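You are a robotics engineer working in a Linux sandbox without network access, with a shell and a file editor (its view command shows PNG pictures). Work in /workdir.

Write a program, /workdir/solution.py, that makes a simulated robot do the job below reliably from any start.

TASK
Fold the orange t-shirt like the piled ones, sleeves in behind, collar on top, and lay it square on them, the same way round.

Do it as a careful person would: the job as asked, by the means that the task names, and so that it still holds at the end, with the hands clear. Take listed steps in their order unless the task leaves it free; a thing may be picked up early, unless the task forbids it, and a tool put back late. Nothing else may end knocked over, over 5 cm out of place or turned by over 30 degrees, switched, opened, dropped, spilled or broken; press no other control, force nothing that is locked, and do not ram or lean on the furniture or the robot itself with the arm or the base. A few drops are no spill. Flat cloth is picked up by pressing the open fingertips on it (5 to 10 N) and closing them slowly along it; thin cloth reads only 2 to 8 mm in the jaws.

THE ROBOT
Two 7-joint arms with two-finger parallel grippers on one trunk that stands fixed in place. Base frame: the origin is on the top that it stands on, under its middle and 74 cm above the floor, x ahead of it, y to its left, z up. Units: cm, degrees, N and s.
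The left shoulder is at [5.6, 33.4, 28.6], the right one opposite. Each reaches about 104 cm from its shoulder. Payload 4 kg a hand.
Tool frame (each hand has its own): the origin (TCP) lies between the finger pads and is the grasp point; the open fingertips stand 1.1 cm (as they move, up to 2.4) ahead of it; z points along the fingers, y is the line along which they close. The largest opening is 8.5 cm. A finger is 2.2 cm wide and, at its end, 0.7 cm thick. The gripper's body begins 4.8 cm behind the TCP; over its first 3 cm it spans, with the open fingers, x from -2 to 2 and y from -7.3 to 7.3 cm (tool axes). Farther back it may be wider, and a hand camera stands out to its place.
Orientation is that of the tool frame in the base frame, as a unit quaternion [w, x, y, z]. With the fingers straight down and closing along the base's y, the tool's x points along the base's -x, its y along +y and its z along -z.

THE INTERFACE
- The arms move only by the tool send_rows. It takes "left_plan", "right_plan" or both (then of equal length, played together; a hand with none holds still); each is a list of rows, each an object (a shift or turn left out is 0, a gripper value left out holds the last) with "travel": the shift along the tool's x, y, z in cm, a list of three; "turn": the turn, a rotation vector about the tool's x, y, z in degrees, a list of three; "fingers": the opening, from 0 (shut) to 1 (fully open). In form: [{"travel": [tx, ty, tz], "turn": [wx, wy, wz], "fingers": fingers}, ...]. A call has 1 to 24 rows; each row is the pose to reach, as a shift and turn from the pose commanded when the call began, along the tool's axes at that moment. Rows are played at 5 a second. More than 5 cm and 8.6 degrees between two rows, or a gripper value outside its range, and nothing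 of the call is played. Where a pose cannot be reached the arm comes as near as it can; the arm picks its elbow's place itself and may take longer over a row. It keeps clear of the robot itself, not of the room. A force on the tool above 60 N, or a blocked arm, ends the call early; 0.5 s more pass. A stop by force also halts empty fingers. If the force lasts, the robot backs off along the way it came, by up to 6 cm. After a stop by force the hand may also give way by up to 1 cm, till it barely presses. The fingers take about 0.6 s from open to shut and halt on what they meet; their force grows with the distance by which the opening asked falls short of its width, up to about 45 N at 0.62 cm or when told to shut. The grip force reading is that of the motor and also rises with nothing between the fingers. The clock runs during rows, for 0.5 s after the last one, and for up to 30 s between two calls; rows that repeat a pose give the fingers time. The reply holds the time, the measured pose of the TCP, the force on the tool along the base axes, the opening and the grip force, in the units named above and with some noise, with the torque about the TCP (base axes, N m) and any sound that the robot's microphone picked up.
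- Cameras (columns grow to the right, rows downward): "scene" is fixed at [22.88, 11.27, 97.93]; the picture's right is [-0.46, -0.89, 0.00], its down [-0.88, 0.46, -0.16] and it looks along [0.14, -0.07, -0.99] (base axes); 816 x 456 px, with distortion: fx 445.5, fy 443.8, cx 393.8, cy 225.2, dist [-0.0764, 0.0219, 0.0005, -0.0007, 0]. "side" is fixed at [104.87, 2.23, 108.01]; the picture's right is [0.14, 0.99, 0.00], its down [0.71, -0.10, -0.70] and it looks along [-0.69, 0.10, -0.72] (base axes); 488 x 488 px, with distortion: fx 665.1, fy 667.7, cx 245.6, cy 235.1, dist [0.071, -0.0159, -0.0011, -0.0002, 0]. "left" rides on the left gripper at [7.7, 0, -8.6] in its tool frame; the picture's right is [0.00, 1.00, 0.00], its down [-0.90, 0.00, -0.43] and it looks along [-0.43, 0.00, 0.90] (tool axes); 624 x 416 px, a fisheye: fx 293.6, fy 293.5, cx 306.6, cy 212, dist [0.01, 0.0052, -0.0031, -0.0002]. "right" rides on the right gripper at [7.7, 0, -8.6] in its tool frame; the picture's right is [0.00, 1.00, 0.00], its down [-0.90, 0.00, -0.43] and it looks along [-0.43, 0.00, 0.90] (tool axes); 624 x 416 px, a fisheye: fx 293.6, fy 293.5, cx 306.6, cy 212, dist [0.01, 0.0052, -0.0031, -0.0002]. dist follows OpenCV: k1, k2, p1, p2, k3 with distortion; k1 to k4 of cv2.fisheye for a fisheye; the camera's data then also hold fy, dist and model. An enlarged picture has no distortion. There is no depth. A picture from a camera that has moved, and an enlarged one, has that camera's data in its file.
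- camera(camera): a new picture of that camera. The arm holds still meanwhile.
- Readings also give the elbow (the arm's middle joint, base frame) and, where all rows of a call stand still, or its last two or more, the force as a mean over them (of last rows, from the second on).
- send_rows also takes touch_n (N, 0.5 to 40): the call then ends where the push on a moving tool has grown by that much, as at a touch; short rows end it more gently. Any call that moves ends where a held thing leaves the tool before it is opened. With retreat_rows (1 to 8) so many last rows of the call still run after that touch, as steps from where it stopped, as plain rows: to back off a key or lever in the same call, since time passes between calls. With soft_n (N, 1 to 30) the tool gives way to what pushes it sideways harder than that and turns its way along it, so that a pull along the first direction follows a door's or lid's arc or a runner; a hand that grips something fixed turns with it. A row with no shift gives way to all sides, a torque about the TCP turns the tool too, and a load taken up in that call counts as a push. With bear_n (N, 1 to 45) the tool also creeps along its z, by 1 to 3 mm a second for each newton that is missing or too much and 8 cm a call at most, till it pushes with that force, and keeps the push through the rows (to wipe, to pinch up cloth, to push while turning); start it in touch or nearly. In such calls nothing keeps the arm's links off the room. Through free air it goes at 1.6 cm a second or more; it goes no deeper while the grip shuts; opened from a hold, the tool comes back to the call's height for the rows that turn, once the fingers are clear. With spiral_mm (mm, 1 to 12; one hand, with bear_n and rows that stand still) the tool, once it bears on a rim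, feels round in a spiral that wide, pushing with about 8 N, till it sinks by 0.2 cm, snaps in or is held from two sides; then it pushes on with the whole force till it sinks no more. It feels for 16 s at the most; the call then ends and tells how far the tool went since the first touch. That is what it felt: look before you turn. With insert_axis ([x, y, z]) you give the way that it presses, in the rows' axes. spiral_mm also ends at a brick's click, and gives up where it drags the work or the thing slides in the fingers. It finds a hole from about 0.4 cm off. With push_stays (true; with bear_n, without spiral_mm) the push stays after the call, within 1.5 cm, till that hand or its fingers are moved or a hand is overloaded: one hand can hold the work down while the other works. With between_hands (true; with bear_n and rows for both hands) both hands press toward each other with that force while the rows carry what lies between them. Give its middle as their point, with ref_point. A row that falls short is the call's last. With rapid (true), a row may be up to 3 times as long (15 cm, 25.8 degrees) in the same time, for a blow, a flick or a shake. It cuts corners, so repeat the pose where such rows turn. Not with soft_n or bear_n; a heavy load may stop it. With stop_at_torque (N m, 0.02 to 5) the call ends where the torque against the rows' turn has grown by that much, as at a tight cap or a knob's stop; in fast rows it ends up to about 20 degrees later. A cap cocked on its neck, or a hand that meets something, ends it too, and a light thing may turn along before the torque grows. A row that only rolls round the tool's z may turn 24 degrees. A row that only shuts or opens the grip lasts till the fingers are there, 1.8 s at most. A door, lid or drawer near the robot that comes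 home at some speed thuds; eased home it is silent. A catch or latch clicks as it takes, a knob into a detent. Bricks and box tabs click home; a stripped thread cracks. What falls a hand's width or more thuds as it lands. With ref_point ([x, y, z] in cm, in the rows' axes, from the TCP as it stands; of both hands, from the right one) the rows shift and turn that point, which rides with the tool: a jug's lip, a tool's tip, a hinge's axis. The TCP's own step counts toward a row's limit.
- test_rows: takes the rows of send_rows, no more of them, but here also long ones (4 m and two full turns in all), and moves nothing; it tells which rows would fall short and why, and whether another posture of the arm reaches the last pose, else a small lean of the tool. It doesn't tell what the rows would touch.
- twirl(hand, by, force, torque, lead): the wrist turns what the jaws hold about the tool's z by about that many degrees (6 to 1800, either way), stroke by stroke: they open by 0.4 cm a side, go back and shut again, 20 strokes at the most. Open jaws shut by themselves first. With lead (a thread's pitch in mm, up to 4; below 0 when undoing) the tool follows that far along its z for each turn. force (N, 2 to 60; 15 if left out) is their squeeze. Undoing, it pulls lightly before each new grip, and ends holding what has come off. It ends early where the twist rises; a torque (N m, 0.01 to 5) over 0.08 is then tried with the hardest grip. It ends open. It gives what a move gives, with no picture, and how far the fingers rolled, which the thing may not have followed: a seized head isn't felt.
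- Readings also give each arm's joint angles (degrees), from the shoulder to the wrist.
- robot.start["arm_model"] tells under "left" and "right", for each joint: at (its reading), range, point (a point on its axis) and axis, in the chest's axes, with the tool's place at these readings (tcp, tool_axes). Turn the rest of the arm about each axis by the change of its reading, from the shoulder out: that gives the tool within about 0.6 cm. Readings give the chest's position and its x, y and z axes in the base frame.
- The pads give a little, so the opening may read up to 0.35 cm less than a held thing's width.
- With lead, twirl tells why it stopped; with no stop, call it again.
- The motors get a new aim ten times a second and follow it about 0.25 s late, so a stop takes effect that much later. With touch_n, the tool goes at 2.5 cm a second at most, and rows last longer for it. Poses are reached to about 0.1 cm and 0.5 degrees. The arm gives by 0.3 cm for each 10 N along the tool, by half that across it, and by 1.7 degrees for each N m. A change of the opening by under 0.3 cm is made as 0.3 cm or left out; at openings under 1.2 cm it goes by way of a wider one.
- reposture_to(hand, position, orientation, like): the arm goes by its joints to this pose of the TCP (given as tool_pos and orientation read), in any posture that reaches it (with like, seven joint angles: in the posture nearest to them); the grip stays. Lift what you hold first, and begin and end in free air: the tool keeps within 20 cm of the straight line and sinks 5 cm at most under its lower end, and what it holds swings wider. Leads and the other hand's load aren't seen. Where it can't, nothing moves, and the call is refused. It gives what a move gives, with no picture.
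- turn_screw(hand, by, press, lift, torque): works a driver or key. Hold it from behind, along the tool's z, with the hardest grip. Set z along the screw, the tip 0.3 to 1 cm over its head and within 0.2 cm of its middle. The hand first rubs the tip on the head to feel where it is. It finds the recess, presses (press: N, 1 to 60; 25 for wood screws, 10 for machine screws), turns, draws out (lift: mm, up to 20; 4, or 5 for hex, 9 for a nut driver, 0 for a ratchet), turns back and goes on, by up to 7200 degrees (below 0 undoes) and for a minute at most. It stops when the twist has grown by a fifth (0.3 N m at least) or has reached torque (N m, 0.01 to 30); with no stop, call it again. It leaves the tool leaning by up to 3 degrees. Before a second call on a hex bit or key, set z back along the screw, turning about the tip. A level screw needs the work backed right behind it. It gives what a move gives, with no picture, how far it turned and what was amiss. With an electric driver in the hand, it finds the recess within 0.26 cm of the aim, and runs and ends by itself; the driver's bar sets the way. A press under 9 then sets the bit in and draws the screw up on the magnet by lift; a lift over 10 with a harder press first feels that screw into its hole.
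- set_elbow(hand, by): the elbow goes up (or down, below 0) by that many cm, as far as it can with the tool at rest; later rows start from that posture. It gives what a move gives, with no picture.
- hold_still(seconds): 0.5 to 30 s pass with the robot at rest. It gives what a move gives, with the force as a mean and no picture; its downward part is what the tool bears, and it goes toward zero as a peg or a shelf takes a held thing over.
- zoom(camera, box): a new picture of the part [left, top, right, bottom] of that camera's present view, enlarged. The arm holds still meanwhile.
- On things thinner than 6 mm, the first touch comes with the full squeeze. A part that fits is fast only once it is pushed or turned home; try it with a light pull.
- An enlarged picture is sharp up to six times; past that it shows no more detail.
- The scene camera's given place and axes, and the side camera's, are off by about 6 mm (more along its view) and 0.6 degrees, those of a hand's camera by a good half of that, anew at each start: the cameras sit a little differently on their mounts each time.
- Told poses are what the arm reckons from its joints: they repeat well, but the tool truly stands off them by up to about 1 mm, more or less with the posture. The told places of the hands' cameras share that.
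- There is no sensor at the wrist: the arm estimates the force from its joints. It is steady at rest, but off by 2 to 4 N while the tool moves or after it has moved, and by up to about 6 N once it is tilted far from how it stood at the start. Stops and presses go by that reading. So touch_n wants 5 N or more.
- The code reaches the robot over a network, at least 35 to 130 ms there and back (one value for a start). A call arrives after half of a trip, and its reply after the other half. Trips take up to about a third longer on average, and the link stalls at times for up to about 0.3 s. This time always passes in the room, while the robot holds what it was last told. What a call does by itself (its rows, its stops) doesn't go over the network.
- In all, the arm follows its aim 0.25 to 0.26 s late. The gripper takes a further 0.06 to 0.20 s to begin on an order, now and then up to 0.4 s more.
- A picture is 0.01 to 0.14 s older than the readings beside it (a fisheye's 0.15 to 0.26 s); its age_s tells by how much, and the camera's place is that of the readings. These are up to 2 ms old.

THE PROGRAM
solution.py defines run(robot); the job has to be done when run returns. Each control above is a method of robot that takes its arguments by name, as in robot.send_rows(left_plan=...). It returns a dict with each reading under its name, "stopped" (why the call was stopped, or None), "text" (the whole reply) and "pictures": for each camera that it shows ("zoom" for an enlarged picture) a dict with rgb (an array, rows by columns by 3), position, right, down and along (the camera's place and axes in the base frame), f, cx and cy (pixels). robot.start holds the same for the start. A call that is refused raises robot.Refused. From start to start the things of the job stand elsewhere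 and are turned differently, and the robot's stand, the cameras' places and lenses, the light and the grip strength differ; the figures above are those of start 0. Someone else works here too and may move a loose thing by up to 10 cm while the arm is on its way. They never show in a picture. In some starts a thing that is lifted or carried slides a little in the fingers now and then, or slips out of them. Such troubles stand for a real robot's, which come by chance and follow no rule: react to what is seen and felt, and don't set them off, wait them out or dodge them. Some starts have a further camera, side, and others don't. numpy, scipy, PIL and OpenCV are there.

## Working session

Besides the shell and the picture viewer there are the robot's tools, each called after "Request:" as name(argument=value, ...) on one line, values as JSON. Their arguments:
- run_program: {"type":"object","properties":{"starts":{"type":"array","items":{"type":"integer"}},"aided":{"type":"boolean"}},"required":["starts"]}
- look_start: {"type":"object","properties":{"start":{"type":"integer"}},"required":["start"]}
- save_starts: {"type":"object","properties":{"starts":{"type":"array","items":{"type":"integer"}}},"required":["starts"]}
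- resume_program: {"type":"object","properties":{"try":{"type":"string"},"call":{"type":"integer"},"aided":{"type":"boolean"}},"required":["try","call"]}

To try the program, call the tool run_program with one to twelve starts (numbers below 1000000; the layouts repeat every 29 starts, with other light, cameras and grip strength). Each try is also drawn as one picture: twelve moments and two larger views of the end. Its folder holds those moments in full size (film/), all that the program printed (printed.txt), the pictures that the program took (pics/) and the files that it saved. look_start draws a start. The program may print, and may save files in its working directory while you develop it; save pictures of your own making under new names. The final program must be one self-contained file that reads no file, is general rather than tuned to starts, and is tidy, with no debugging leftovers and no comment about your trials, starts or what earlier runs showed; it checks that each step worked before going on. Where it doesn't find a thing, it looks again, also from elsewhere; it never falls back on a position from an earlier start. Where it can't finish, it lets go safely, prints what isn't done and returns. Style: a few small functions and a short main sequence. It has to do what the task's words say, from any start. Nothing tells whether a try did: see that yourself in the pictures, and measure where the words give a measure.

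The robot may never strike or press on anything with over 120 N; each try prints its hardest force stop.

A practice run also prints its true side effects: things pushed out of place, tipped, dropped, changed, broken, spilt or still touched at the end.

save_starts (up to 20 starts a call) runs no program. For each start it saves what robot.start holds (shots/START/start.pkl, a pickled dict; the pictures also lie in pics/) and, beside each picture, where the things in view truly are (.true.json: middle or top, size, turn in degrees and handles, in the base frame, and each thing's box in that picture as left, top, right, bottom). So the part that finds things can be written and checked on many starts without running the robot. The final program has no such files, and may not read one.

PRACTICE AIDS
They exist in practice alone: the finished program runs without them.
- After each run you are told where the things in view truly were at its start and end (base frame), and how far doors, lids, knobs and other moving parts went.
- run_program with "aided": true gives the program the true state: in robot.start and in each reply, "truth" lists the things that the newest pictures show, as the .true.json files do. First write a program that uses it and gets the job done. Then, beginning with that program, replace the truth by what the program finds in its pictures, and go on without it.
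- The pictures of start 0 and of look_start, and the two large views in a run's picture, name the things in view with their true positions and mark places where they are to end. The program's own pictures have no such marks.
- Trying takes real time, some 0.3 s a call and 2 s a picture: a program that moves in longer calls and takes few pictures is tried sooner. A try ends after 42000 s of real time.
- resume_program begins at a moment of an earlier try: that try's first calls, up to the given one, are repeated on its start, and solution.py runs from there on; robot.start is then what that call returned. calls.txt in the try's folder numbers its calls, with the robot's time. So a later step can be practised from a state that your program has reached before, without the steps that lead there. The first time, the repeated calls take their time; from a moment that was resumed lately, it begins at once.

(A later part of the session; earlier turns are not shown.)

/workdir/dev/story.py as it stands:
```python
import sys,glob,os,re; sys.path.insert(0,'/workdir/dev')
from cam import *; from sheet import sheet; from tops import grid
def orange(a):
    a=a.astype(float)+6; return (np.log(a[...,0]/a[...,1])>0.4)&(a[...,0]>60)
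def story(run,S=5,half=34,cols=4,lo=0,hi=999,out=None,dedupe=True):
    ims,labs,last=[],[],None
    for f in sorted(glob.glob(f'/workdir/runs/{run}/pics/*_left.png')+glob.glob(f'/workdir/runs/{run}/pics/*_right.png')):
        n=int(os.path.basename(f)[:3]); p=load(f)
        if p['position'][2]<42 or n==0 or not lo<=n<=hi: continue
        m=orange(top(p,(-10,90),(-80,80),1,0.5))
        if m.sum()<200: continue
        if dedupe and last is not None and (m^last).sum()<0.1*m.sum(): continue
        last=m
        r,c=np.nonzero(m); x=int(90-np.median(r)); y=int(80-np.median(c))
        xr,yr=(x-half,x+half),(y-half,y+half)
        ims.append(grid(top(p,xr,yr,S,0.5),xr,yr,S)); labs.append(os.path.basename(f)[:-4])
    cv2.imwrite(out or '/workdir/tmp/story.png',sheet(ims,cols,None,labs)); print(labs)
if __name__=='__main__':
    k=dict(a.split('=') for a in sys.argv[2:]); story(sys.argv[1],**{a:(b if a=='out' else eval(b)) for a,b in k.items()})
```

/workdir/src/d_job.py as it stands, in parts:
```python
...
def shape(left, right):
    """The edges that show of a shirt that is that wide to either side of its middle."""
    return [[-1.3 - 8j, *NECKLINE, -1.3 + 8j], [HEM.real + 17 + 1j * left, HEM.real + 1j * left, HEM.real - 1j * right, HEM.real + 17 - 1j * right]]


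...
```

Request:
run_program(starts=[3,13,6,18,25,12], aided=true)

```text
start 3: the program ran to its end; ended at 291 s after 147 calls; force stops 0; side effects: lemon tee is still touched; picture: runs/014_start3/film.png
truly, at the start (base frame, cm): orange t-shirt middle [24.5, -1.1, 2.6], its own corners (two of the hem, then the upper outer ends) [[24.1, 0.8, 0.1], [21.2, -5.2, 0.1], [19.5, -9.1, 0.5], [26.9, 8.5, 0.1]], the middle of its top edge [15.0, -7.5, 0.1], 24% lying open; folded blue t-shirt middle [48.0, 39.6, 3.1], turned 59.0 degrees; folded green t-shirt middle [48.0, 39.9, 1.0], turned 56.0 degrees
truly, at the end (base frame, cm): orange t-shirt middle [34.4, 11.5, 3.1], its own corners (two of the hem, then the upper outer ends) [[23.8, 12.6, 0.4], [36.7, 20.2, 0.2], [33.0, 11.6, 2.2], [27.2, 2.6, 1.5]], the middle of its top edge [41.1, 10.2, 9.0], 17% lying open; folded blue t-shirt middle [48.0, 39.6, 3.1], turned 59.0 degrees; folded green t-shirt middle [48.0, 39.9, 1.0], turned 56.0 degrees
a hand was held up
wall

start 13: the program ran to its end; ended at 225 s after 106 calls; force stops 0; side effects: none; picture: runs/014_start13/film.png
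truly, at the start (base frame, cm): orange t-shirt middle [26.4, -2.6, 2.6], its own corners (two of the hem, then the upper outer ends) [[26.1, -0.7, 0.1], [22.9, -6.6, 0.1], [20.9, -10.3, 0.5], [29.3, 6.9, 0.1]], the middle of its top edge [16.5, -8.5, 0.1], 24% lying open; folded blue t-shirt middle [40.3, 36.6, 3.1], turned 60.0 degrees; folded green t-shirt middle [40.3, 36.9, 1.0], turned 57.0 degrees
truly, at the end (base frame, cm): orange t-shirt middle [39.9, 37.7, 5.5], its own corners (two of the hem, then the upper outer ends) [[34.0, 33.1, 5.1], [36.0, 49.1, 1.3], [41.5, 46.8, 5.4], [38.7, 24.2, 0.3]], the middle of its top edge [36.1, 39.7, 8.9], 27% lying open
off by 3.7

start 6: the program ran to its end; ended at 265 s after 129 calls; force stops 0; side effects: lemon tee is still touched; picture: runs/014_start6/film.png
truly, at the start (base frame, cm): orange t-shirt middle [26.1, -9.5, 2.6], its own corners (two of the hem, then the upper outer ends) [[24.4, -8.7, 0.1], [27.6, -14.6, 0.1], [29.7, -18.3, 0.5], [19.7, -1.9, 0.1]], the middle of its top edge [25.8, -21.0, 0.1], 24% lying open; folded blue t-shirt middle [31.8, 19.8, 3.1], turned 109.0 degrees; folded green t-shirt middle [31.5, 20.3, 1.0], turned 106.0 degrees
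truly, at the end (base frame, cm): orange t-shirt middle [32.0, -12.6, 0.6], its own corners (two of the hem, then the upper outer ends) [[5.8, -18.9, 0.3], [17.8, 8.7, 0.2], [50.8, 5.2, 0.7], [32.9, -28.0, 2.2]], the middle of its top edge [41.5, -17.1, 1.3], 82% lying open; folded blue t-shirt middle [31.8, 19.8, 3.1], turned 109.0 degrees; folded green t-shirt middle [31.5, 20.3, 1.0], turned 106.0 degrees
a hand was held up
the shirt is not in the fingers
wall

start 18: the program ran to its end; ended at 283 s after 136 calls; force stops 0; side effects: lemon tee is still touched; picture: runs/014_start18/film.png
truly, at the start (base frame, cm): orange t-shirt middle [30.5, -17.9, 2.6], its own corners (two of the hem, then the upper outer ends) [[28.6, -17.4, 0.1], [32.7, -22.7, 0.1], [35.3, -26.1, 0.5], [23.0, -11.4, 0.1]], the middle of its top edge [31.9, -29.3, 0.1], 24% lying open; folded blue t-shirt middle [30.2, 18.7, 3.1], turned 88.0 degrees; folded green t-shirt middle [30.4, 19.8, 1.0], turned 86.0 degrees
truly, at the end (base frame, cm): orange t-shirt middle [27.9, 19.1, 5.6], its own corners (two of the hem, then the upper outer ends) [[23.5, 9.4, 2.6], [15.0, 23.4, 0.2], [34.1, 23.4, 6.3], [27.4, 8.4, 4.8]], the middle of its top edge [27.4, 25.2, 9.1], 29% lying open; folded blue t-shirt middle [30.2, 18.7, 3.1], turned 88.0 degrees; folded green t-shirt middle [30.4, 19.8, 1.0], turned 86.0 degrees
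a hand did not get to its place
wall

start 25: the program ran to its end; ended at 274 s after 131 calls; force stops 0; side effects: lemon tee is still touched; picture: runs/014_start25/film.png
truly, at the start (base frame, cm): orange t-shirt middle [31.1, -17.5, 2.6], its own corners (two of the hem, then the upper outer ends) [[29.5, -16.5, 0.1], [31.6, -22.8, 0.1], [33.0, -26.8, 0.5], [26.2, -8.9, 0.1]], the middle of its top edge [28.8, -28.7, 0.1], 24% lying open; folded blue t-shirt middle [29.6, 22.6, 3.1], turned 90.0 degrees; folded green t-shirt middle [29.7, 23.5, 1.0], turned 87.0 degrees
truly, at the end (base frame, cm): orange t-shirt middle [33.0, -14.2, 1.3], its own corners (two of the hem, then the upper outer ends) [[34.5, -13.4, 0.3], [32.1, -5.8, 0.1], [27.4, -5.2, 0.2], [37.3, -41.5, 0.7]], the middle of its top edge [39.2, -16.8, 0.2], 37% lying open
wall

start 12: the program ran to its end; ended at 281 s after 131 calls; force stops 0; side effects: lemon tee is still touched; picture: runs/014_start12/film.png
truly, at the start (base frame, cm): orange t-shirt middle [17.5, 6.9, 2.6], its own corners (two of the hem, then the upper outer ends) [[19.4, 6.5, 0.1], [15.2, 11.7, 0.1], [12.5, 15.0, 0.5], [25.1, 0.6, 0.1]], the middle of its top edge [15.9, 18.3, 0.1], 24% lying open; white laundry tub middle [57.0, 57.0, 5.0], turned -87.0 degrees; folded blue t-shirt middle [25.6, -15.6, 3.1], turned -75.0 degrees; folded green t-shirt middle [25.8, -15.8, 1.0], turned -78.0 degrees
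truly, at the end (base frame, cm): orange t-shirt middle [47.6, 10.6, 0.9], its own corners (two of the hem, then the upper outer ends) [[33.6, 26.3, 0.3], [61.3, 29.2, 0.7], [60.1, 1.6, 0.1], [38.2, 2.8, 0.1]], the middle of its top edge [45.3, -4.2, 2.2], 64% lying open; folded blue t-shirt middle [25.6, -15.6, 3.1], turned -75.0 degrees; folded green t-shirt middle [25.8, -15.8, 1.0], turned -78.0 degrees
a hand was held up
wall
```

```bash
cd /workdir; for i in 3 13 6 18 25 12; do echo == $i; head -1 runs/014_start$i/log.txt; grep -E "!! [^N]" runs/014_start$i/log.txt | grep -v "touch" | sed -E 's/ q\[[^]]*\]//g' | cut -c1-260 | head -8; done; python3 - <<'E'
import sys; sys.path.insert(0,'/workdir/dev')
from story import *
ims=[]
for i in (3,13,6):
    story('014_start%d'%i,S=2.7,half=34,cols=8,lo=9,out='/workdir/tmp/s%d.png'%i); ims.append(cv2.imread('/workdir/tmp/s%d.png'%i))
W=max(i.shape[1] for i in ims); cv2.imwrite('/workdir/tmp/a.png',np.vstack([np.pad(i,((0,6),(0,W-i.shape[1]),(0,0))) for i in ims]))
ims=[]
for i in (18,25,12):
    story('014_start%d'%i,S=2.7,half=34,cols=8,lo=9,out='/workdir/tmp/s%d.png'%i); ims.append(cv2.imread('/workdir/tmp/s%d.png'%i))
W=max(i.shape[1] for i in ims); cv2.imwrite('/workdir/tmp/b.png',np.vstack([np.pad(i,((0,6),(0,W-i.shape[1]),(0,0))) for i in ims]))
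E
```

```text
== 3
{}
12 t29.5 w134 draw_out/pinch/press_and_close  | l [27.1,10.4,0.5,-105.5,2.9,9.7] F[-0,0,3] w3.48 ff0 !! stopped in row 1 (left hand): the force on the tool changed by as much as was asked; the commanded pose now lies on the row's line, as far along as the tool
28 t58.1 w691 open_out/pinch/press_and_close  | l [54.7,19.2,0.4,49.6,0.2,-0.1] F[-1,-0,2] w3.48 ff0 !! stopped in row 1 (left hand): the force on the tool changed by as much as was asked; the commanded pose now lies on the row's line, as far along as the tool
29 t59.6 w720 open_out/pinch/press_and_close  | r [29.6,-15.4,0.1,69.9,-3,-8] F[-1,-2,2] w3.53 ff0 !! stopped in row 1 (right hand): the force on the tool changed by as much as was asked; the commanded pose now lies on the row's line, as far along as the tool 
34 t77.3 w1217 lay_flat/open_out/stretch  | l [65.4,22.4,34.8,69.8,9.9,-0.2] F[-0,-4,-0] w0.41 ff9 | r [49,-22.6,35,70.2,-4.8,-9] F[1,1,0] w0.48 ff28 !! stopped in row 2 (left hand): the force on the tool changed by as much as was asked; the commanded pose now
45 t95.2 w1410 spread/pinch/press_and_close  | l [49.2,11.8,0.2,-116.7,0,0.2] F[-1,0,3] w3.55 ff0 !! stopped in row 1 (left hand): the force on the tool changed by as much as was asked; the commanded pose now lies on the row's line, as far along as the tool go
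46 t96.7 w1440 spread/pinch/press_and_close  | r [37.2,-11.3,0.2,-91.9,-0.1,-1.7] F[-1,-1,3] w3.55 ff0 !! stopped in row 1 (right hand): the force on the tool changed by as much as was asked; the commanded pose now lies on the row's line, as far along as the t
61 t127.4 w2015 spread/pinch/press_and_close  | l [13,-3.9,0.2,-18.7,-4.7,1.9] F[-0,-0,2] w3.55 ff0 !! stopped in row 1 (left hand): the force on the tool changed by as much as was asked; the commanded pose now lies on the row's line, as far along as the tool 
62 t128.9 w2042 spread/pinch/press_and_close  | r [36.6,-11.8,0.2,-18.6,-1.5,0.6] F[-1,-0,0] w3.48 ff0 !! stopped in row 1 (right hand): the force on the tool changed by as much as was asked; the commanded pose now lies on the row's line, as far along as the t
== 13
{}
12 t28.6 w139 draw_out/pinch/press_and_close  | l [29.7,9.6,0.4,-110.6,3,8.1] F[-1,1,3] w3.48 ff0 !! stopped in row 1 (left hand): the force on the tool changed by as much as was asked; the commanded pose now lies on the row's line, as far along as the tool go
28 t63.5 w823 open_out/pinch/press_and_close  | l [49.1,20.3,0.1,50.7,0.1,0] F[0,0,2] w3.56 ff0 !! stopped in row 1 (left hand): the force on the tool changed by as much as was asked; the commanded pose now lies on the row's line, as far along as the tool got 
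29 t65.0 w864 open_out/pinch/press_and_close  | r [28,-16.1,0.3,58.9,-4.7,-7.5] F[2,-1,3] w3.56 ff0 !! stopped in row 1 (right hand): the force on the tool changed by as much as was asked; the commanded pose now lies on the row's line, as far along as the tool
34 t87.6 w1576 lay_flat/open_out/stretch  | l [60.8,35.2,34.8,79.6,0.1,-0.1] F[-0,-2,-1] w0.35 ff38 | r [52,-13.2,35,80,5.1,-7.9] F[1,3,-3] w0.65 ff19 !! stopped in row 2 (left hand): the force on the tool changed by as much as was asked; the commanded pose no
45 t107.2 w1907 spread/pinch/press_and_close  | l [41.4,11.4,0.1,15.5,0.2,0.1] F[-0,0,2] w3.48 ff1 !! stopped in row 1 (left hand): the force on the tool changed by as much as was asked; the commanded pose now lies on the row's line, as far along as the tool g
46 t108.6 w1947 spread/pinch/press_and_close  | r [16.6,4.7,0.2,15.1,0.1,0.5] F[2,1,1] w3.51 ff0 !! stopped in row 1 (right hand): the force on the tool changed by as much as was asked; the commanded pose now lies on the row's line, as far along as the tool go
63 t142.5 w2669 fold_over/pinch/press_and_close  | l [27.1,30.2,0.4,-40.4,-13.6,11.3] F[1,2,3] w3.48 ff0 !! stopped in row 1 (left hand): the force on the tool changed by as much as was asked; the commanded pose now lies on the row's line, as far along as the 
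64 t143.9 w2714 fold_over/pinch/press_and_close  | r [47.5,13.2,0.5,-40.6,-0.1,0.3] F[1,1,4] w3.48 ff0 !! stopped in row 1 (right hand): the force on the tool changed by as much as was asked; the commanded pose now lies on the row's line, as far along as the t
== 6
{}
12 t28.9 w138 draw_out/pinch/press_and_close  | r [18.4,-0.1,0.2,-51.7,2.3,-2.5] F[-1,0,4] w3.2 ff1 !! stopped in row 1 (right hand): the force on the tool changed by as much as was asked; the commanded pose now lies on the row's line, as far along as the tool
28 t55.4 w704 open_out/pinch/press_and_close  | l [34.4,7.1,0.3,-74.8,-0.5,1.6] F[-0,-1,2] w3.56 ff0 !! stopped in row 1 (left hand): the force on the tool changed by as much as was asked; the commanded pose now lies on the row's line, as far along as the tool
29 t56.9 w744 open_out/pinch/press_and_close  | r [44.8,-34.1,0.1,-69.1,-0.7,1.8] F[-2,2,2] w3.47 ff0 !! stopped in row 1 (right hand): the force on the tool changed by as much as was asked; the commanded pose now lies on the row's line, as far along as the to
34 t69.9 w1190 lay_flat/open_out/stretch  | l [49.4,-5.6,35.1,-89.8,5.4,-9.3] F[-2,-5,-1] w0.36 ff6 | r [49.7,-54.3,34.8,-89.9,-0.4,0.1] F[-0,4,1] w0.68 ff13 !! stopped in row 2 (right hand): the force on the tool changed by as much as was asked; the commanded
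46 t94.2 w1457 draw_out/pinch/press_and_close  | r [30.5,-57.9,0.1,85.4,-0,1.4] F[-2,2,2] w3.56 ff0 !! stopped in row 1 (right hand): the force on the tool changed by as much as was asked; the commanded pose now lies on the row's line, as far along as the tool
61 t126.5 w2111 open_out/pinch/press_and_close  | l [49.7,-6.4,0.3,-106.7,-0.4,-0] F[-2,-1,2] w3.53 ff0 !! stopped in row 2 (left hand): the force on the tool changed by as much as was asked; the commanded pose now lies on the row's line, as far along as the t
73 t152.9 w2607 draw_out/pinch/press_and_close  | r [45.6,-21.1,0.4,142.7,-0,-0.4] F[-0,-0,5] w3.47 ff0 !! stopped in row 1 (right hand): the force on the tool changed by as much as was asked; the commanded pose now lies on the row's line, as far along as the 
88 t177.3 w3140 open_out/pinch/press_and_close  | l [39.2,3.1,0.2,-107.6,-0,0.3] F[-2,-1,2] w3.53 ff0 !! stopped in row 1 (left hand): the force on the tool changed by as much as was asked; the commanded pose now lies on the row's line, as far along as the too
== 18
{}
12 t28.2 w130 draw_out/pinch/press_and_close  | r [21.9,-11.1,0.6,-33.2,-16.1,10.6] F[3,-1,2] w3.52 ff0 !! stopped in row 1 (right hand): the force on the tool changed by as much as was asked; the commanded pose now lies on the row's line, as far along as the 
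28 t60.7 w840 open_out/pinch/press_and_close  | l [43.9,7,0.1,-86.5,0.2,0.2] F[-1,1,3] w3.52 ff1 !! stopped in row 1 (left hand): the force on the tool changed by as much as was asked; the commanded pose now lies on the row's line, as far along as the tool got
29 t62.1 w877 open_out/pinch/press_and_close  | r [45.3,-35.4,0.2,-69.1,-0.1,0.1] F[1,-1,1] w3.48 ff0 !! stopped in row 1 (right hand): the force on the tool changed by as much as was asked; the commanded pose now lies on the row's line, as far along as the to
34 t75.7 w1301 lay_flat/open_out/stretch  | l [49.4,-6.5,34.8,-90.1,8.4,-5] F[-1,-2,-0] w0.36 ff14 | r [49.6,-53.4,34.9,-89.7,0,-0.2] F[2,2,-2] w0.52 ff25 !! stopped in row 2 (right hand): the force on the tool changed by as much as was asked; the commanded po
45 t96.0 w1774 spread/pinch/press_and_close  | l [38.2,-23.5,0.2,59.3,0,-0.3] F[2,1,2] w3.48 ff1 !! stopped in row 1 (left hand): the force on the tool changed by as much as was asked; the commanded pose now lies on the row's line, as far along as the tool got
46 t97.5 w1810 spread/pinch/press_and_close  | r [35.4,-50,0.4,59.2,-8.1,-13.5] F[1,-2,-1] w3.48 ff0 !! stopped in row 1 (right hand): the force on the tool changed by as much as was asked; the commanded pose now lies on the row's line, as far along as the too
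61 t133.2 w2515 spread/pinch/press_and_close  | l [39,6.6,0.1,18.6,0.1,0] F[-0,1,3] w3.52 ff0 !! stopped in row 1 (left hand): the force on the tool changed by as much as was asked; the commanded pose now lies on the row's line, as far along as the tool got 
62 t134.7 w2541 spread/pinch/press_and_close  | r [15.4,-1.4,0.2,18.5,-8.2,-3] F[3,-1,0] w3.56 ff0 !! stopped in row 1 (right hand): the force on the tool changed by as much as was asked; the commanded pose now lies on the row's line, as far along as the tool 
== 25
{}
12 t27.1 w123 draw_out/pinch/press_and_close  | r [24.7,-7.6,0.7,-56.4,-12.6,19] F[0,-2,3] w3.57 ff0 !! stopped in row 1 (right hand): the force on the tool changed by as much as was asked; the commanded pose now lies on the row's line, as far along as the too
28 t53.9 w664 open_out/pinch/press_and_close  | l [26.9,6.7,0.3,-62.7,-2.3,4.4] F[-0,0,1] w3.53 ff0 !! stopped in row 1 (left hand): the force on the tool changed by as much as was asked; the commanded pose now lies on the row's line, as far along as the tool 
29 t55.4 w699 open_out/pinch/press_and_close  | r [42.3,-31.5,0,-78.9,-1.1,6.8] F[0,-0,1] w3.57 ff0 !! stopped in row 1 (right hand): the force on the tool changed by as much as was asked; the commanded pose now lies on the row's line, as far along as the tool
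34 t73.4 w1233 lay_flat/open_out/stretch  | l [10.4,21.8,35,-89.8,-0.2,9.9] F[1,-2,-1] w0.23 ff12 | r [10.5,-26.9,34.8,-90.2,-22,0.4] F[0,3,-1] w0.49 ff42 !! stopped in row 2 (right hand): the force on the tool changed by as much as was asked; the commanded po
45 t92.5 w1458 spread/pinch/press_and_close  | l [24.4,-7,0.2,-41.8,1.2,-1.3] F[2,2,2] w3.53 ff0 !! stopped in row 1 (left hand): the force on the tool changed by as much as was asked; the commanded pose now lies on the row's line, as far along as the tool got
46 t93.9 w1490 spread/pinch/press_and_close  | r [43.3,-23.8,0.3,138.1,-1,1] F[0,-0,2] w3.5 ff0 !! stopped in row 1 (right hand): the force on the tool changed by as much as was asked; the commanded pose now lies on the row's line, as far along as the tool got
60 t123.0 w2033 draw_out/pinch/press_and_close  | l [20.3,9,0.3,-88.2,-0.3,10.4] F[-1,0,3] w3.5 ff0 !! stopped in row 1 (left hand): the force on the tool changed by as much as was asked; the commanded pose now lies on the row's line, as far along as the tool 
76 t157.0 w2605 open_out/pinch/press_and_close  | l [47.1,7.4,0.5,-111.8,0.1,0.3] F[-1,1,2] w3.5 ff1 !! stopped in row 1 (left hand): the force on the tool changed by as much as was asked; the commanded pose now lies on the row's line, as far along as the tool
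== 12
{'GAPE': 3.0, 'SHOULDER_GRIP': 10, 'FACE_UP': -8, 'FINISH': 5}
12 t28.5 w142 draw_out/pinch/press_and_close  | r [27,-0,0.4,-36.9,0.1,-0] F[1,-0,3] w3.05 ff1 !! stopped in row 1 (right hand): the force on the tool changed by as much as was asked; the commanded pose now lies on the row's line, as far along as the tool got 
27 t65.6 w785 draw_out/pinch/press_and_close  | r [58.1,-1.8,0.3,74.2,0.1,0.1] F[1,-0,3] w3.05 ff0 !! stopped in row 1 (right hand): the force on the tool changed by as much as was asked; the commanded pose now lies on the row's line, as far along as the tool 
42 t95.1 w1366 open_out/pinch/press_and_close  | l [58.9,0.5,0.2,77.2,0.1,0.1] F[-0,-1,1] w3.05 ff0 !! stopped in row 1 (left hand): the force on the tool changed by as much as was asked; the commanded pose now lies on the row's line, as far along as the tool 
43 t96.5 w1401 open_out/pinch/press_and_close  | r [41.9,-41,0.3,80.7,1.1,6.8] F[0,-0,3] w3.0 ff0 !! stopped in row 1 (right hand): the force on the tool changed by as much as was asked; the commanded pose now lies on the row's line, as far along as the tool g
59 t128.6 w1966 spread/pinch/press_and_close  | l [40.6,30.8,0.3,108.7,-2.5,6.7] F[0,-1,3] w3.0 ff0 !! stopped in row 1 (left hand): the force on the tool changed by as much as was asked; the commanded pose now lies on the row's line, as far along as the tool 
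60 t130.0 w2005 spread/pinch/press_and_close  | r [47.1,11.8,0.2,108.7,-1.8,5.2] F[1,0,2] w3.05 ff0 !! stopped in row 1 (right hand): the force on the tool changed by as much as was asked; the commanded pose now lies on the row's line, as far along as the tool
74 t160.8 w2623 draw_out/pinch/press_and_close  | l [30.1,1.7,0.2,-90,0,0] F[-0,-1,3] w3.05 ff1 !! stopped in row 1 (left hand): the force on the tool changed by as much as was asked; the commanded pose now lies on the row's line, as far along as the tool got 
90 t192.2 w3248 open_out/pinch/press_and_close  | l [34.8,42.4,0.2,85.5,-1,-12.2] F[1,-1,1] w3.0 ff0 !! stopped in row 1 (left hand): the force on the tool changed by as much as was asked; the commanded pose now lies on the row's line, as far along as the tool
['011_right', '030_left', '051_left', '071_left', '089_left', '107_left', '124_left', '138_left', '150_left', '154_left', '168_right']
['011_right', '030_left', '051_left', '070_left', '087_left', '104_left', '126_left']
['011_right', '029_right', '050_right', '053_right', '070_right', '086_right', '102_right', '121_right', '139_right']
['011_right', '030_right', '051_right', '071_right', '089_right', '113_right', '127_right', '141_right', '146_left']
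['010_right', '029_right', '050_right', '069_right', '087_right', '106_right', '123_right', '142_right']
['011_left', '031_left', '048_right', '068_left', '087_left', '103_left', '122_left', '140_left']
```

View /workdir/tmp/a.png

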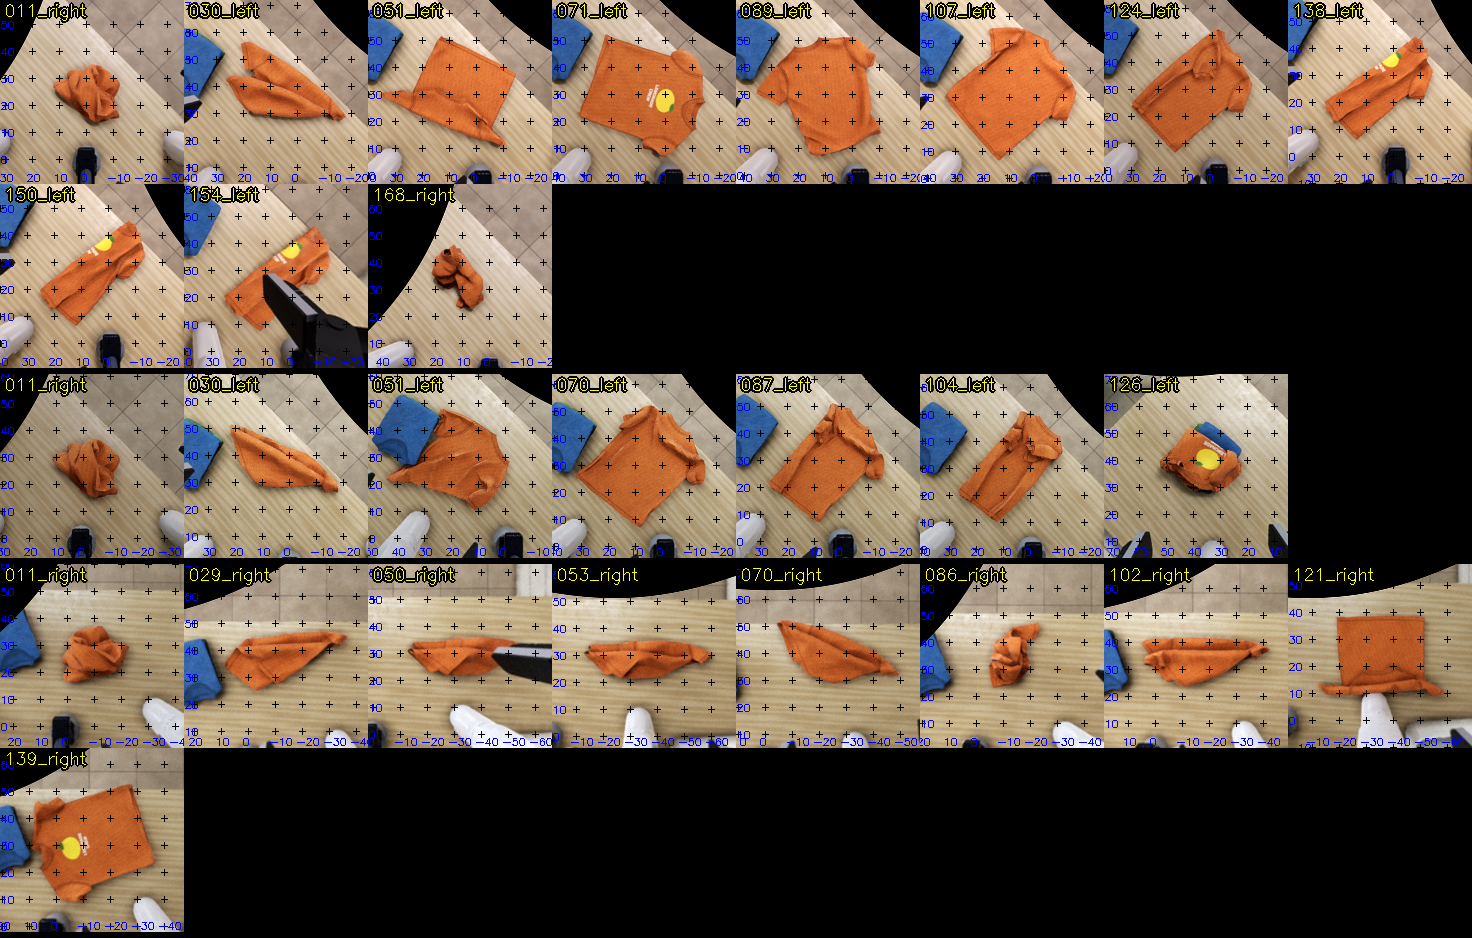

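View /workdir/tmp/b.png

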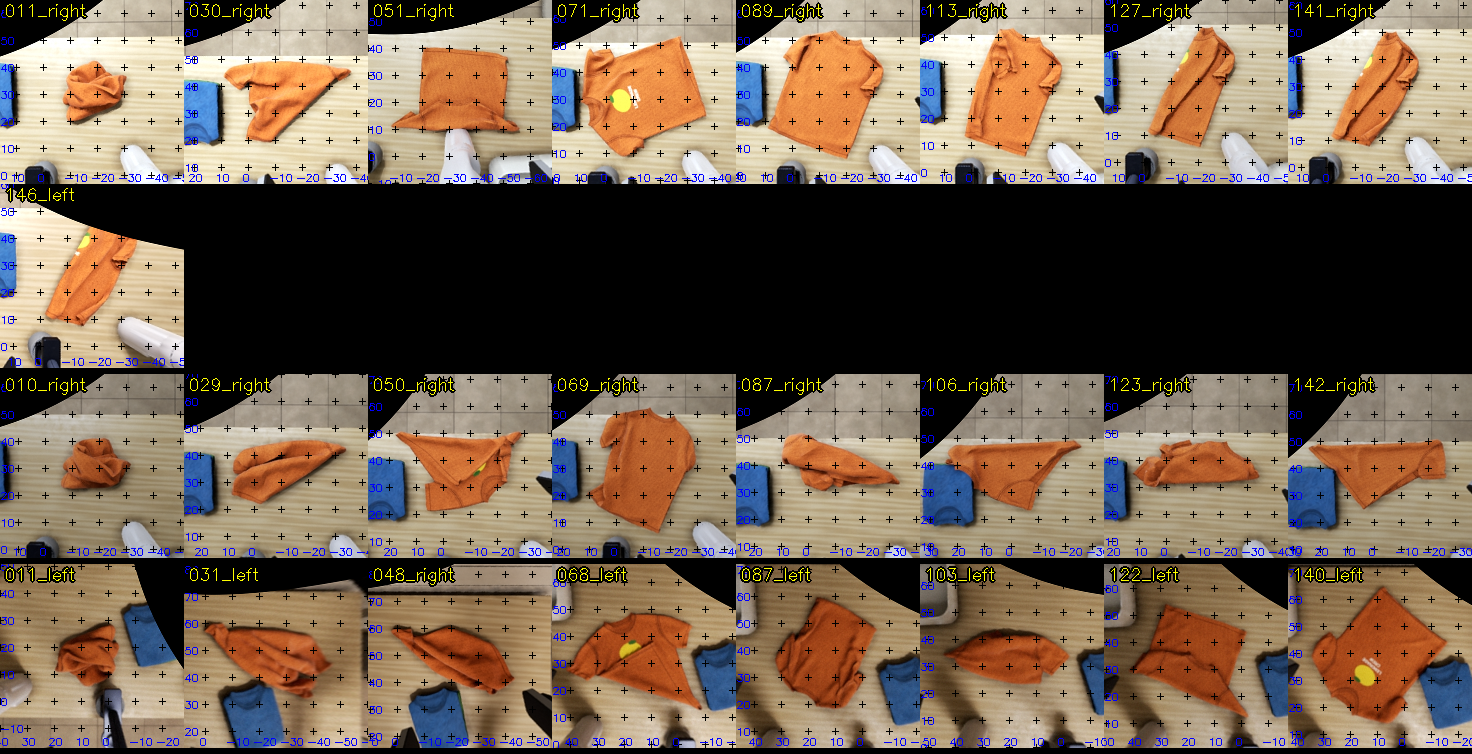

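```bash
cd /workdir; for i in 3 13 6 18 25 12; do echo == $i; grep -nE "!! " runs/014_start$i/log.txt | grep -v "changed by as much" | grep -v "None \['sound\|None \[\]" | sed -E 's/ F\[[^]]*\]//g; s/ ff[0-9]+//g' | cut -c1-420 | head -5; done | cut -c1-420; grep -n "put_down" -B3 runs/014_start{3,6,18,12}/log.txt | grep -v "put_down\|camera\|scene\|side" | cut -c1-600 | head -20
```

```text
== 3
6:5 t17.4 w44 look_for_pile/look_at/travel  | l [44.4,41.5,46,12.6,11.2,2.7] w8.52 q[3,3,17,72,-1,93,1] | r [32.5,-37.7,44,-10.1,0.4,0.1] w8.52 q[0,-6,9,83,1,102,-1] !! None ["left joints allow a turn about the tool's z of: [170.0, -170.0]", "right joints allow a turn about the tool's z of: [170.0, -180.0]"]
9:7 t21.3 w55 look_for_shirt/look_at/travel  | l [32.6,37.6,43.9,9.8,0.5,0] w8.52 q[5,-6,13,83,1,102,-2] | r [21.9,-5.4,46,60,5.8,10.4] w8.52 q[26,-8,-26,81,-5,94,6] !! None ["left joints allow a turn about the tool's z of: [180.0, -170.0]", "right joints allow a turn about the tool's z of: [230.0, -170.0]"]
17:9 t26.7 w69 draw_out/pinch/travel  | l [26.9,10.3,12.3,-105.3,2.6,10.2] w3.48 q[37,21,-24,119,20,52,32] | r [32.6,-37.6,44,-9.9,10,-0.2] w3.48 q[0,-13,9,90,1,93,-2] !! None ["left joints allow a turn about the tool's z of: [200.0, -270.0]", "right joints allow a turn about the tool's z of: [190.0, -240.0]"]
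19:11 t28.1 w91 lay_flat/draw_out/pinch  | l [27.1,10.3,1.5,-105.9,2.7,9.9] w3.48 q[44,35,-16,125,32,32,20] !! None ["left joints allow a turn about the tool's z of: [190.0, -290.0]"]
21:13 t32.4 w230 draw_out/pinch/press_and_close  | l [27.2,10.3,0.6,-105.2,2.9,9.9] w0.6 q[45,36,-14,125,33,30,18] !! None ["left joints allow a turn about the tool's z of: [190.0, -290.0]"]
== 13
6:5 t17.6 w49 look_for_pile/look_at/travel  | l [36.6,39.4,45.9,11.8,11.7,2] w8.53 q[1,-9,11,83,2,93,-2] | r [32.6,-37.7,44,-10.3,0.3,0.3] w8.53 q[-1,-6,8,83,0,102,-1] !! None ["left joints allow a turn about the tool's z of: [180.0, -180.0]", "right joints allow a turn about the tool's z of: [170.0, -180.0]"]
9:7 t21.0 w58 look_for_shirt/look_at/travel  | l [32.6,37.6,44,10.2,0.1,0.4] w8.53 q[2,-5,10,83,1,103,-2] | r [23.6,-6.2,45.9,56.6,6.5,9.7] w8.53 q[25,-7,-26,81,-4,94,5] !! None ["left joints allow a turn about the tool's z of: [180.0, -170.0]", "right joints allow a turn about the tool's z of: [230.0, -170.0]"]
17:9 t25.6 w72 draw_out/pinch/travel  | l [29.6,9.5,12.3,-110.3,3.2,8.1] w3.48 q[36,21,-21,117,19,50,41] | r [32.7,-37.8,43.9,-9.9,9.9,0.2] w3.48 q[2,-13,10,90,1,93,-1] !! None ["left joints allow a turn about the tool's z of: [190.0, -320.0]", "right joints allow a turn about the tool's z of: [190.0, -240.0]"]
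19:11 t27.0 w90 lay_flat/draw_out/pinch  | l [29.6,9.6,1.4,-110.6,2.8,8.4] w3.48 q[42,35,-14,123,30,32,30] !! None ["left joints allow a turn about the tool's z of: [180.0, -300.0]"]
21:13 t35.4 w361 draw_out/pinch/press_and_close  | l [29.8,9.5,0.5,-110.6,3.1,7.8] w0.41 q[42,36,-12,123,31,29,29] !! None ["left joints allow a turn about the tool's z of: [180.0, -300.0]"]
== 6
6:5 t17.9 w44 look_for_pile/look_at/travel  | l [27.1,24.3,46.1,-22.1,8.1,-3.4] w8.51 q[14,-17,-4,88,-2,100,3] | r [32.5,-37.7,43.9,-10.2,0.1,-0.2] w8.51 q[1,-6,10,83,1,102,-1] !! None ["left joints allow a turn about the tool's z of: [230.0, -230.0]", "right joints allow a turn about the tool's z of: [170.0, -180.0]"]
9:7 t21.5 w54 look_for_shirt/look_at/travel  | l [32.7,37.7,44,10,-0.3,-0] w8.51 q[2,-5,11,82,1,103,-1] | r [23.1,-13.1,46,49.4,7.8,9.1] w8.51 q[22,-15,-16,87,-7,96,10] !! None ["left joints allow a turn about the tool's z of: [180.0, -170.0]", "right joints allow a turn about the tool's z of: [230.0, -180.0]"]
17:9 t26.1 w67 draw_out/pinch/travel  | l [32.5,37.7,43.9,9.9,10.3,-0.1] w3.56 q[2,-14,10,90,1,93,-2] | r [18.3,-0.3,12,-51.7,1.9,-2.9] w3.56 q[44,25,-36,115,22,49,-146] !! None ["left joints allow a turn about the tool's z of: [240.0, -190.0]", "right joints allow a turn about the tool's z of: [100.0, -360.0]"]
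19:11 t27.4 w87 lay_flat/draw_out/pinch  | r [18.4,-0.2,1.5,-51.7,2.3,-2.6] w3.56 q[54,37,-25,122,36,31,-158] !! None ["right joints allow a turn about the tool's z of: [100.0, -360.0]"]
21:13 t31.5 w232 draw_out/pinch/press_and_close  | r [18.4,-0.1,0.2,-51.5,2.3,-2.8] w0.49 q[57,38,-20,122,34,28,-156] !! None ["right joints allow a turn about the tool's z of: [100.0, -360.0]"]
== 18
6:5 t18.1 w45 look_for_pile/look_at/travel  | l [26.1,21,46,-30.6,8.6,-4.7] w8.52 q[17,-17,-8,88,-3,99,5] | r [32.5,-37.7,44.1,-10,0.1,-0] w8.52 q[1,-6,10,83,1,103,-1] !! None ["left joints allow a turn about the tool's z of: [230.0, -230.0]", "right joints allow a turn about the tool's z of: [170.0, -180.0]"]
9:7 t21.9 w55 look_for_shirt/look_at/travel  | l [32.6,37.6,44,9.8,-0.2,-0.2] w8.52 q[3,-5,11,82,1,103,-1] | r [26.1,-21.5,45.9,29.6,7.7,3.9] w8.52 q[15,-16,-8,88,-3,100,6] !! None ["left joints allow a turn about the tool's z of: [180.0, -170.0]", "right joints allow a turn about the tool's z of: [230.0, -230.0]"]
17:9 t25.5 w65 draw_out/pinch/travel  | l [32.7,37.7,44,9.9,10.2,0.2] w3.56 q[2,-13,10,90,1,93,-2] | r [22,-10.9,12.4,-33.9,-16,11.1] w3.52 q[15,17,-20,128,-18,45,-55] !! None ["left joints allow a turn about the tool's z of: [240.0, -190.0]", "right joints allow a turn about the tool's z of: [130.0, -350.0]"]
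19:11 t26.8 w81 lay_flat/draw_out/pinch  | r [21.8,-11.1,1.7,-33.2,-16.2,10.4] w3.52 q[17,35,-20,134,-18,21,-50] !! None ["right joints allow a turn about the tool's z of: [170.0, -320.0]"]
21:13 t35.1 w394 draw_out/pinch/press_and_close  | r [21.9,-11,0.7,-33.2,-15.9,10.6] w0.72 q[17,37,-20,134,-19,19,-49] !! None ["right joints allow a turn about the tool's z of: [170.0, -320.0]"]
== 25
6:5 t17.7 w44 look_for_pile/look_at/travel  | l [25,24.2,46,-24.6,6.4,-2.6] w8.51 q[14,-18,-6,88,-2,103,4] | r [32.6,-37.7,43.9,-10,-0.1,0.4] w8.51 q[-2,-5,7,83,0,102,-0] !! None ["left joints allow a turn about the tool's z of: [230.0, -230.0]", "right joints allow a turn about the tool's z of: [170.0, -180.0]"]
9:7 t19.7 w51 look_for_shirt/look_at/travel  | l [32.7,37.7,43.9,9.9,-0.3,-0.5] w8.51 q[1,-5,10,83,0,103,-1] | r [26.4,-21.8,45.9,28.6,8.6,4.1] w8.51 q[15,-17,-8,88,-3,99,5] !! None ["left joints allow a turn about the tool's z of: [180.0, -170.0]", "right joints allow a turn about the tool's z of: [230.0, -230.0]"]
17:9 t24.4 w64 draw_out/pinch/travel  | l [32.6,37.6,44,10.1,9.9,-0] w3.5 q[1,-13,9,90,1,94,-2] | r [24.4,-7.8,12.4,-56.6,-12.8,18.8] w3.57 q[13,18,-21,129,-27,39,-67] !! None ["left joints allow a turn about the tool's z of: [240.0, -190.0]", "right joints allow a turn about the tool's z of: [120.0, -360.0]"]
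19:11 t25.7 w79 lay_flat/draw_out/pinch  | r [24.6,-7.6,1.7,-56.2,-12.8,19] w3.57 q[11,38,-25,134,-33,14,-55] !! None ["right joints allow a turn about the tool's z of: [160.0, -340.0]"]
21:13 t30.0 w212 draw_out/pinch/press_and_close  | r [24.8,-7.5,0.8,-56.5,-12.5,19.3] w0.34 q[10,40,-26,134,-34,12,-54] !! None ["right joints allow a turn about the tool's z of: [160.0, -340.0]"]
== 12
6:5 t17.6 w46 look_for_pile/look_at/travel  | l [32.6,37.8,44,10,-0.1,-0] w8.52 q[-1,-5,8,83,1,103,-1] | r [20.8,-20.9,46.1,38.9,4.1,3.2] w8.52 q[19,-19,-10,88,-4,105,9] !! None ["left joints allow a turn about the tool's z of: [180.0, -170.0]", "right joints allow a turn about the tool's z of: [230.0, -230.0]"]
9:7 t21.7 w58 look_for_shirt/look_at/travel  | l [16.1,11.8,45.8,-64.5,4.3,-8] w8.52 q[28,-18,-20,88,-8,100,14] | r [32.6,-37.7,43.9,-10.1,-0.3,0.1] w8.52 q[0,-5,9,83,1,103,-1] !! None ["left joints allow a turn about the tool's z of: [180.0, -230.0]", "right joints allow a turn about the tool's z of: [170.0, -180.0]"]
17:9 t25.8 w71 draw_out/pinch/travel  | l [32.6,37.7,43.9,10,9.7,-0.1] w3.0 q[4,-13,12,90,1,94,-2] | r [26.8,-0,12,-36.4,0.1,-0.1] w3.0 q[41,25,-22,110,13,47,-107] !! None ["left joints allow a turn about the tool's z of: [240.0, -180.0]", "right joints allow a turn about the tool's z of: [130.0, -340.0]"]
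19:11 t27.0 w91 lay_flat/draw_out/pinch  | r [26.9,-0,1.3,-36.8,-0.3,0.3] w3.05 q[46,37,-15,117,18,28,-112] !! None ["right joints allow a turn about the tool's z of: [140.0, -340.0]"]
21:13 t35.1 w354 draw_out/pinch/press_and_close  | r [26.9,-0.1,0.4,-36.7,0.1,0.1] w0.53 q[48,38,-14,117,19,27,-112] !! None ["right joints allow a turn about the tool's z of: [140.0, -340.0]"]
runs/014_start3/log.txt-173-137 t267.1 w4354 transfer/pinch/press_and_close  | r [30.4,-11.9,0.3,23.1,-4.9,-1.9] F[-1,-3,4] w3.55 ff0 q[175,-55,117,126,65,51,-79] !! stopped in row 1 (right hand): the force on the tool changed by as much as was asked; the commanded pose now lies on the row's line, as far along as the tool got 
runs/014_start3/log.txt-174-138 t273.7 w4567 transfer/pinch/press_and_close  | l [42.9,-5.2,1,23,-29.1,-12.2] F[-1,-1,0] w0.31 ff7 q[40,62,21,68,-42,80,-32] | r [29.8,-10.5,0.4,23.1,-4.5,-1.9] F[-2,-2,6] w0.41 ff6 q[175,-61,110,126,69,58,-85] !! None ["left joints allow a turn about the tool's z of: [260.0, -150.0]", "right joints allow a turn about the tool's z of: [90.0, -270.0]"]
runs/014_start3/log.txt-175-139 t277.0 w4651 pile_up/transfer/carry  | l [39.6,15.4,41.6,31.2,-2.9,-9.4] F[-1,0,0] w0.31 ff8 q[47,9,35,75,-15,98,-46] | r [27.5,6.7,39.7,29.3,6.1,15] F[-0,-0,2] w0.31 ff4 q[175,-19,94,83,22,79,-50] !! None ['right hand out of reach, approached as far as the arm can: row 12 (row 12: joint 1 at its end (1 is at the shoulder); short by 2.4 cm and 2.0 degrees)', "left joints allow a turn about the tool's z 
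--
runs/014_start6/log.txt-44-34 t69.9 w1190 lay_flat/open_out/stretch  | l [49.4,-5.6,35.1,-89.8,5.4,-9.3] F[-2,-5,-1] w0.36 ff6 q[28,32,-23,54,10,85,43] | r [49.7,-54.3,34.8,-89.9,-0.4,0.1] F[-0,4,1] w0.68 ff13 q[-174,-41,-99,62,-42,106,-31] !! stopped in row 2 (right hand): the force on the tool changed by as much as was asked; the commanded pose now lies on the row's line, as far along as the tool got 
runs/014_start6/log.txt-45-35 t73.2 w1283 lay_flat/open_out/carry  | l [20.9,-5.8,8.2,-89.8,0.1,-2.8] F[-1,-4,0] w0.36 ff6 q[52,30,-22,112,16,38,6] | r [23.8,-53.7,10.8,-90.3,0.2,1.9] F[-0,3,-1] w0.68 ff13 q[-175,-44,-88,129,-50,66,25] !! None ['right hand out of reach, approached as far as the arm can: row 11 (row 11: joint 1 at its end (1 is at the shoulder); short by 4.0 cm and 2.0 degrees)', "left joints allow a turn about the tool's z 
--
runs/014_start6/log.txt-80-62 t127.5 w2139 open_out/pinch/press_and_close  | r [33.5,-46.8,7.6,-116,7.8,15.3] F[-0,1,0] w3.53 ff0 q[-175,-63,-87,126,-65,94,3] !! None ['right hand out of reach, approached as far as the arm can: row 1 (row 1: joint 1 at its end (1 is at the shoulder); short by 2.0 cm and 0.0 degrees)', "right joints allow a turn about the tool's z o
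runs/014_start6/log.txt-81-63 t130.2 w2219 open_out/pinch/press_and_close  | l [49.7,-6.4,0.4,-106.4,-0.1,0.2] F[-2,-1,4] w0.49 ff25 q[33,56,-17,73,18,54,52] | r [33.5,-46.8,7.6,-116,7.8,15.3] F[-0,0,0] w0.0 ff20 q[-175,-63,-87,126,-65,94,3] !! None ["left joints allow a turn about the tool's z of: [150.0, -270.0]", "right joints allow a turn about the tool's z of: [180.0, -170.0]"]
runs/014_start6/log.txt-82-64 t133.6 w2333 lay_flat/open_out/carry  | l [49.5,-7.9,34.7,-90.4,8.7,-4.8] F[-1,-0,-2] w0.49 ff25 q[37,34,-18,50,14,88,40] | r [49.5,-52,35,-89.9,4.9,8.8] F[-1,0,0] w0.0 ff19 q[-176,-39,-99,66,-48,109,-28] !! None ["left joints allow a turn about the tool's z of: [150.0, -230.0]", "right joints allow a turn about the tool's z of: [150.0, -200.0]"]
--
runs/014_start12/log.txt-25-17 t45.5 w644 lay_flat/draw_out/carry  | l [32.7,37.6,44,9.9,10.5,-0.1] F[-0,-0,1] w3.0 ff0 q[4,-14,12,90,1,93,-2] | r [56.9,-2.3,3.9,49.7,4,4.1] F[-1,-1,-1] w0.43 ff2 q[175,-79,93,81,82,84,-26] !! None ['right hand out of reach, approached as far as the arm can: row 17 (row 17: joint 1 at its end (1 is at the shoulder); short by 0.5 cm and 0.0 degrees)', "left joints allow a turn about the tool's z 
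```

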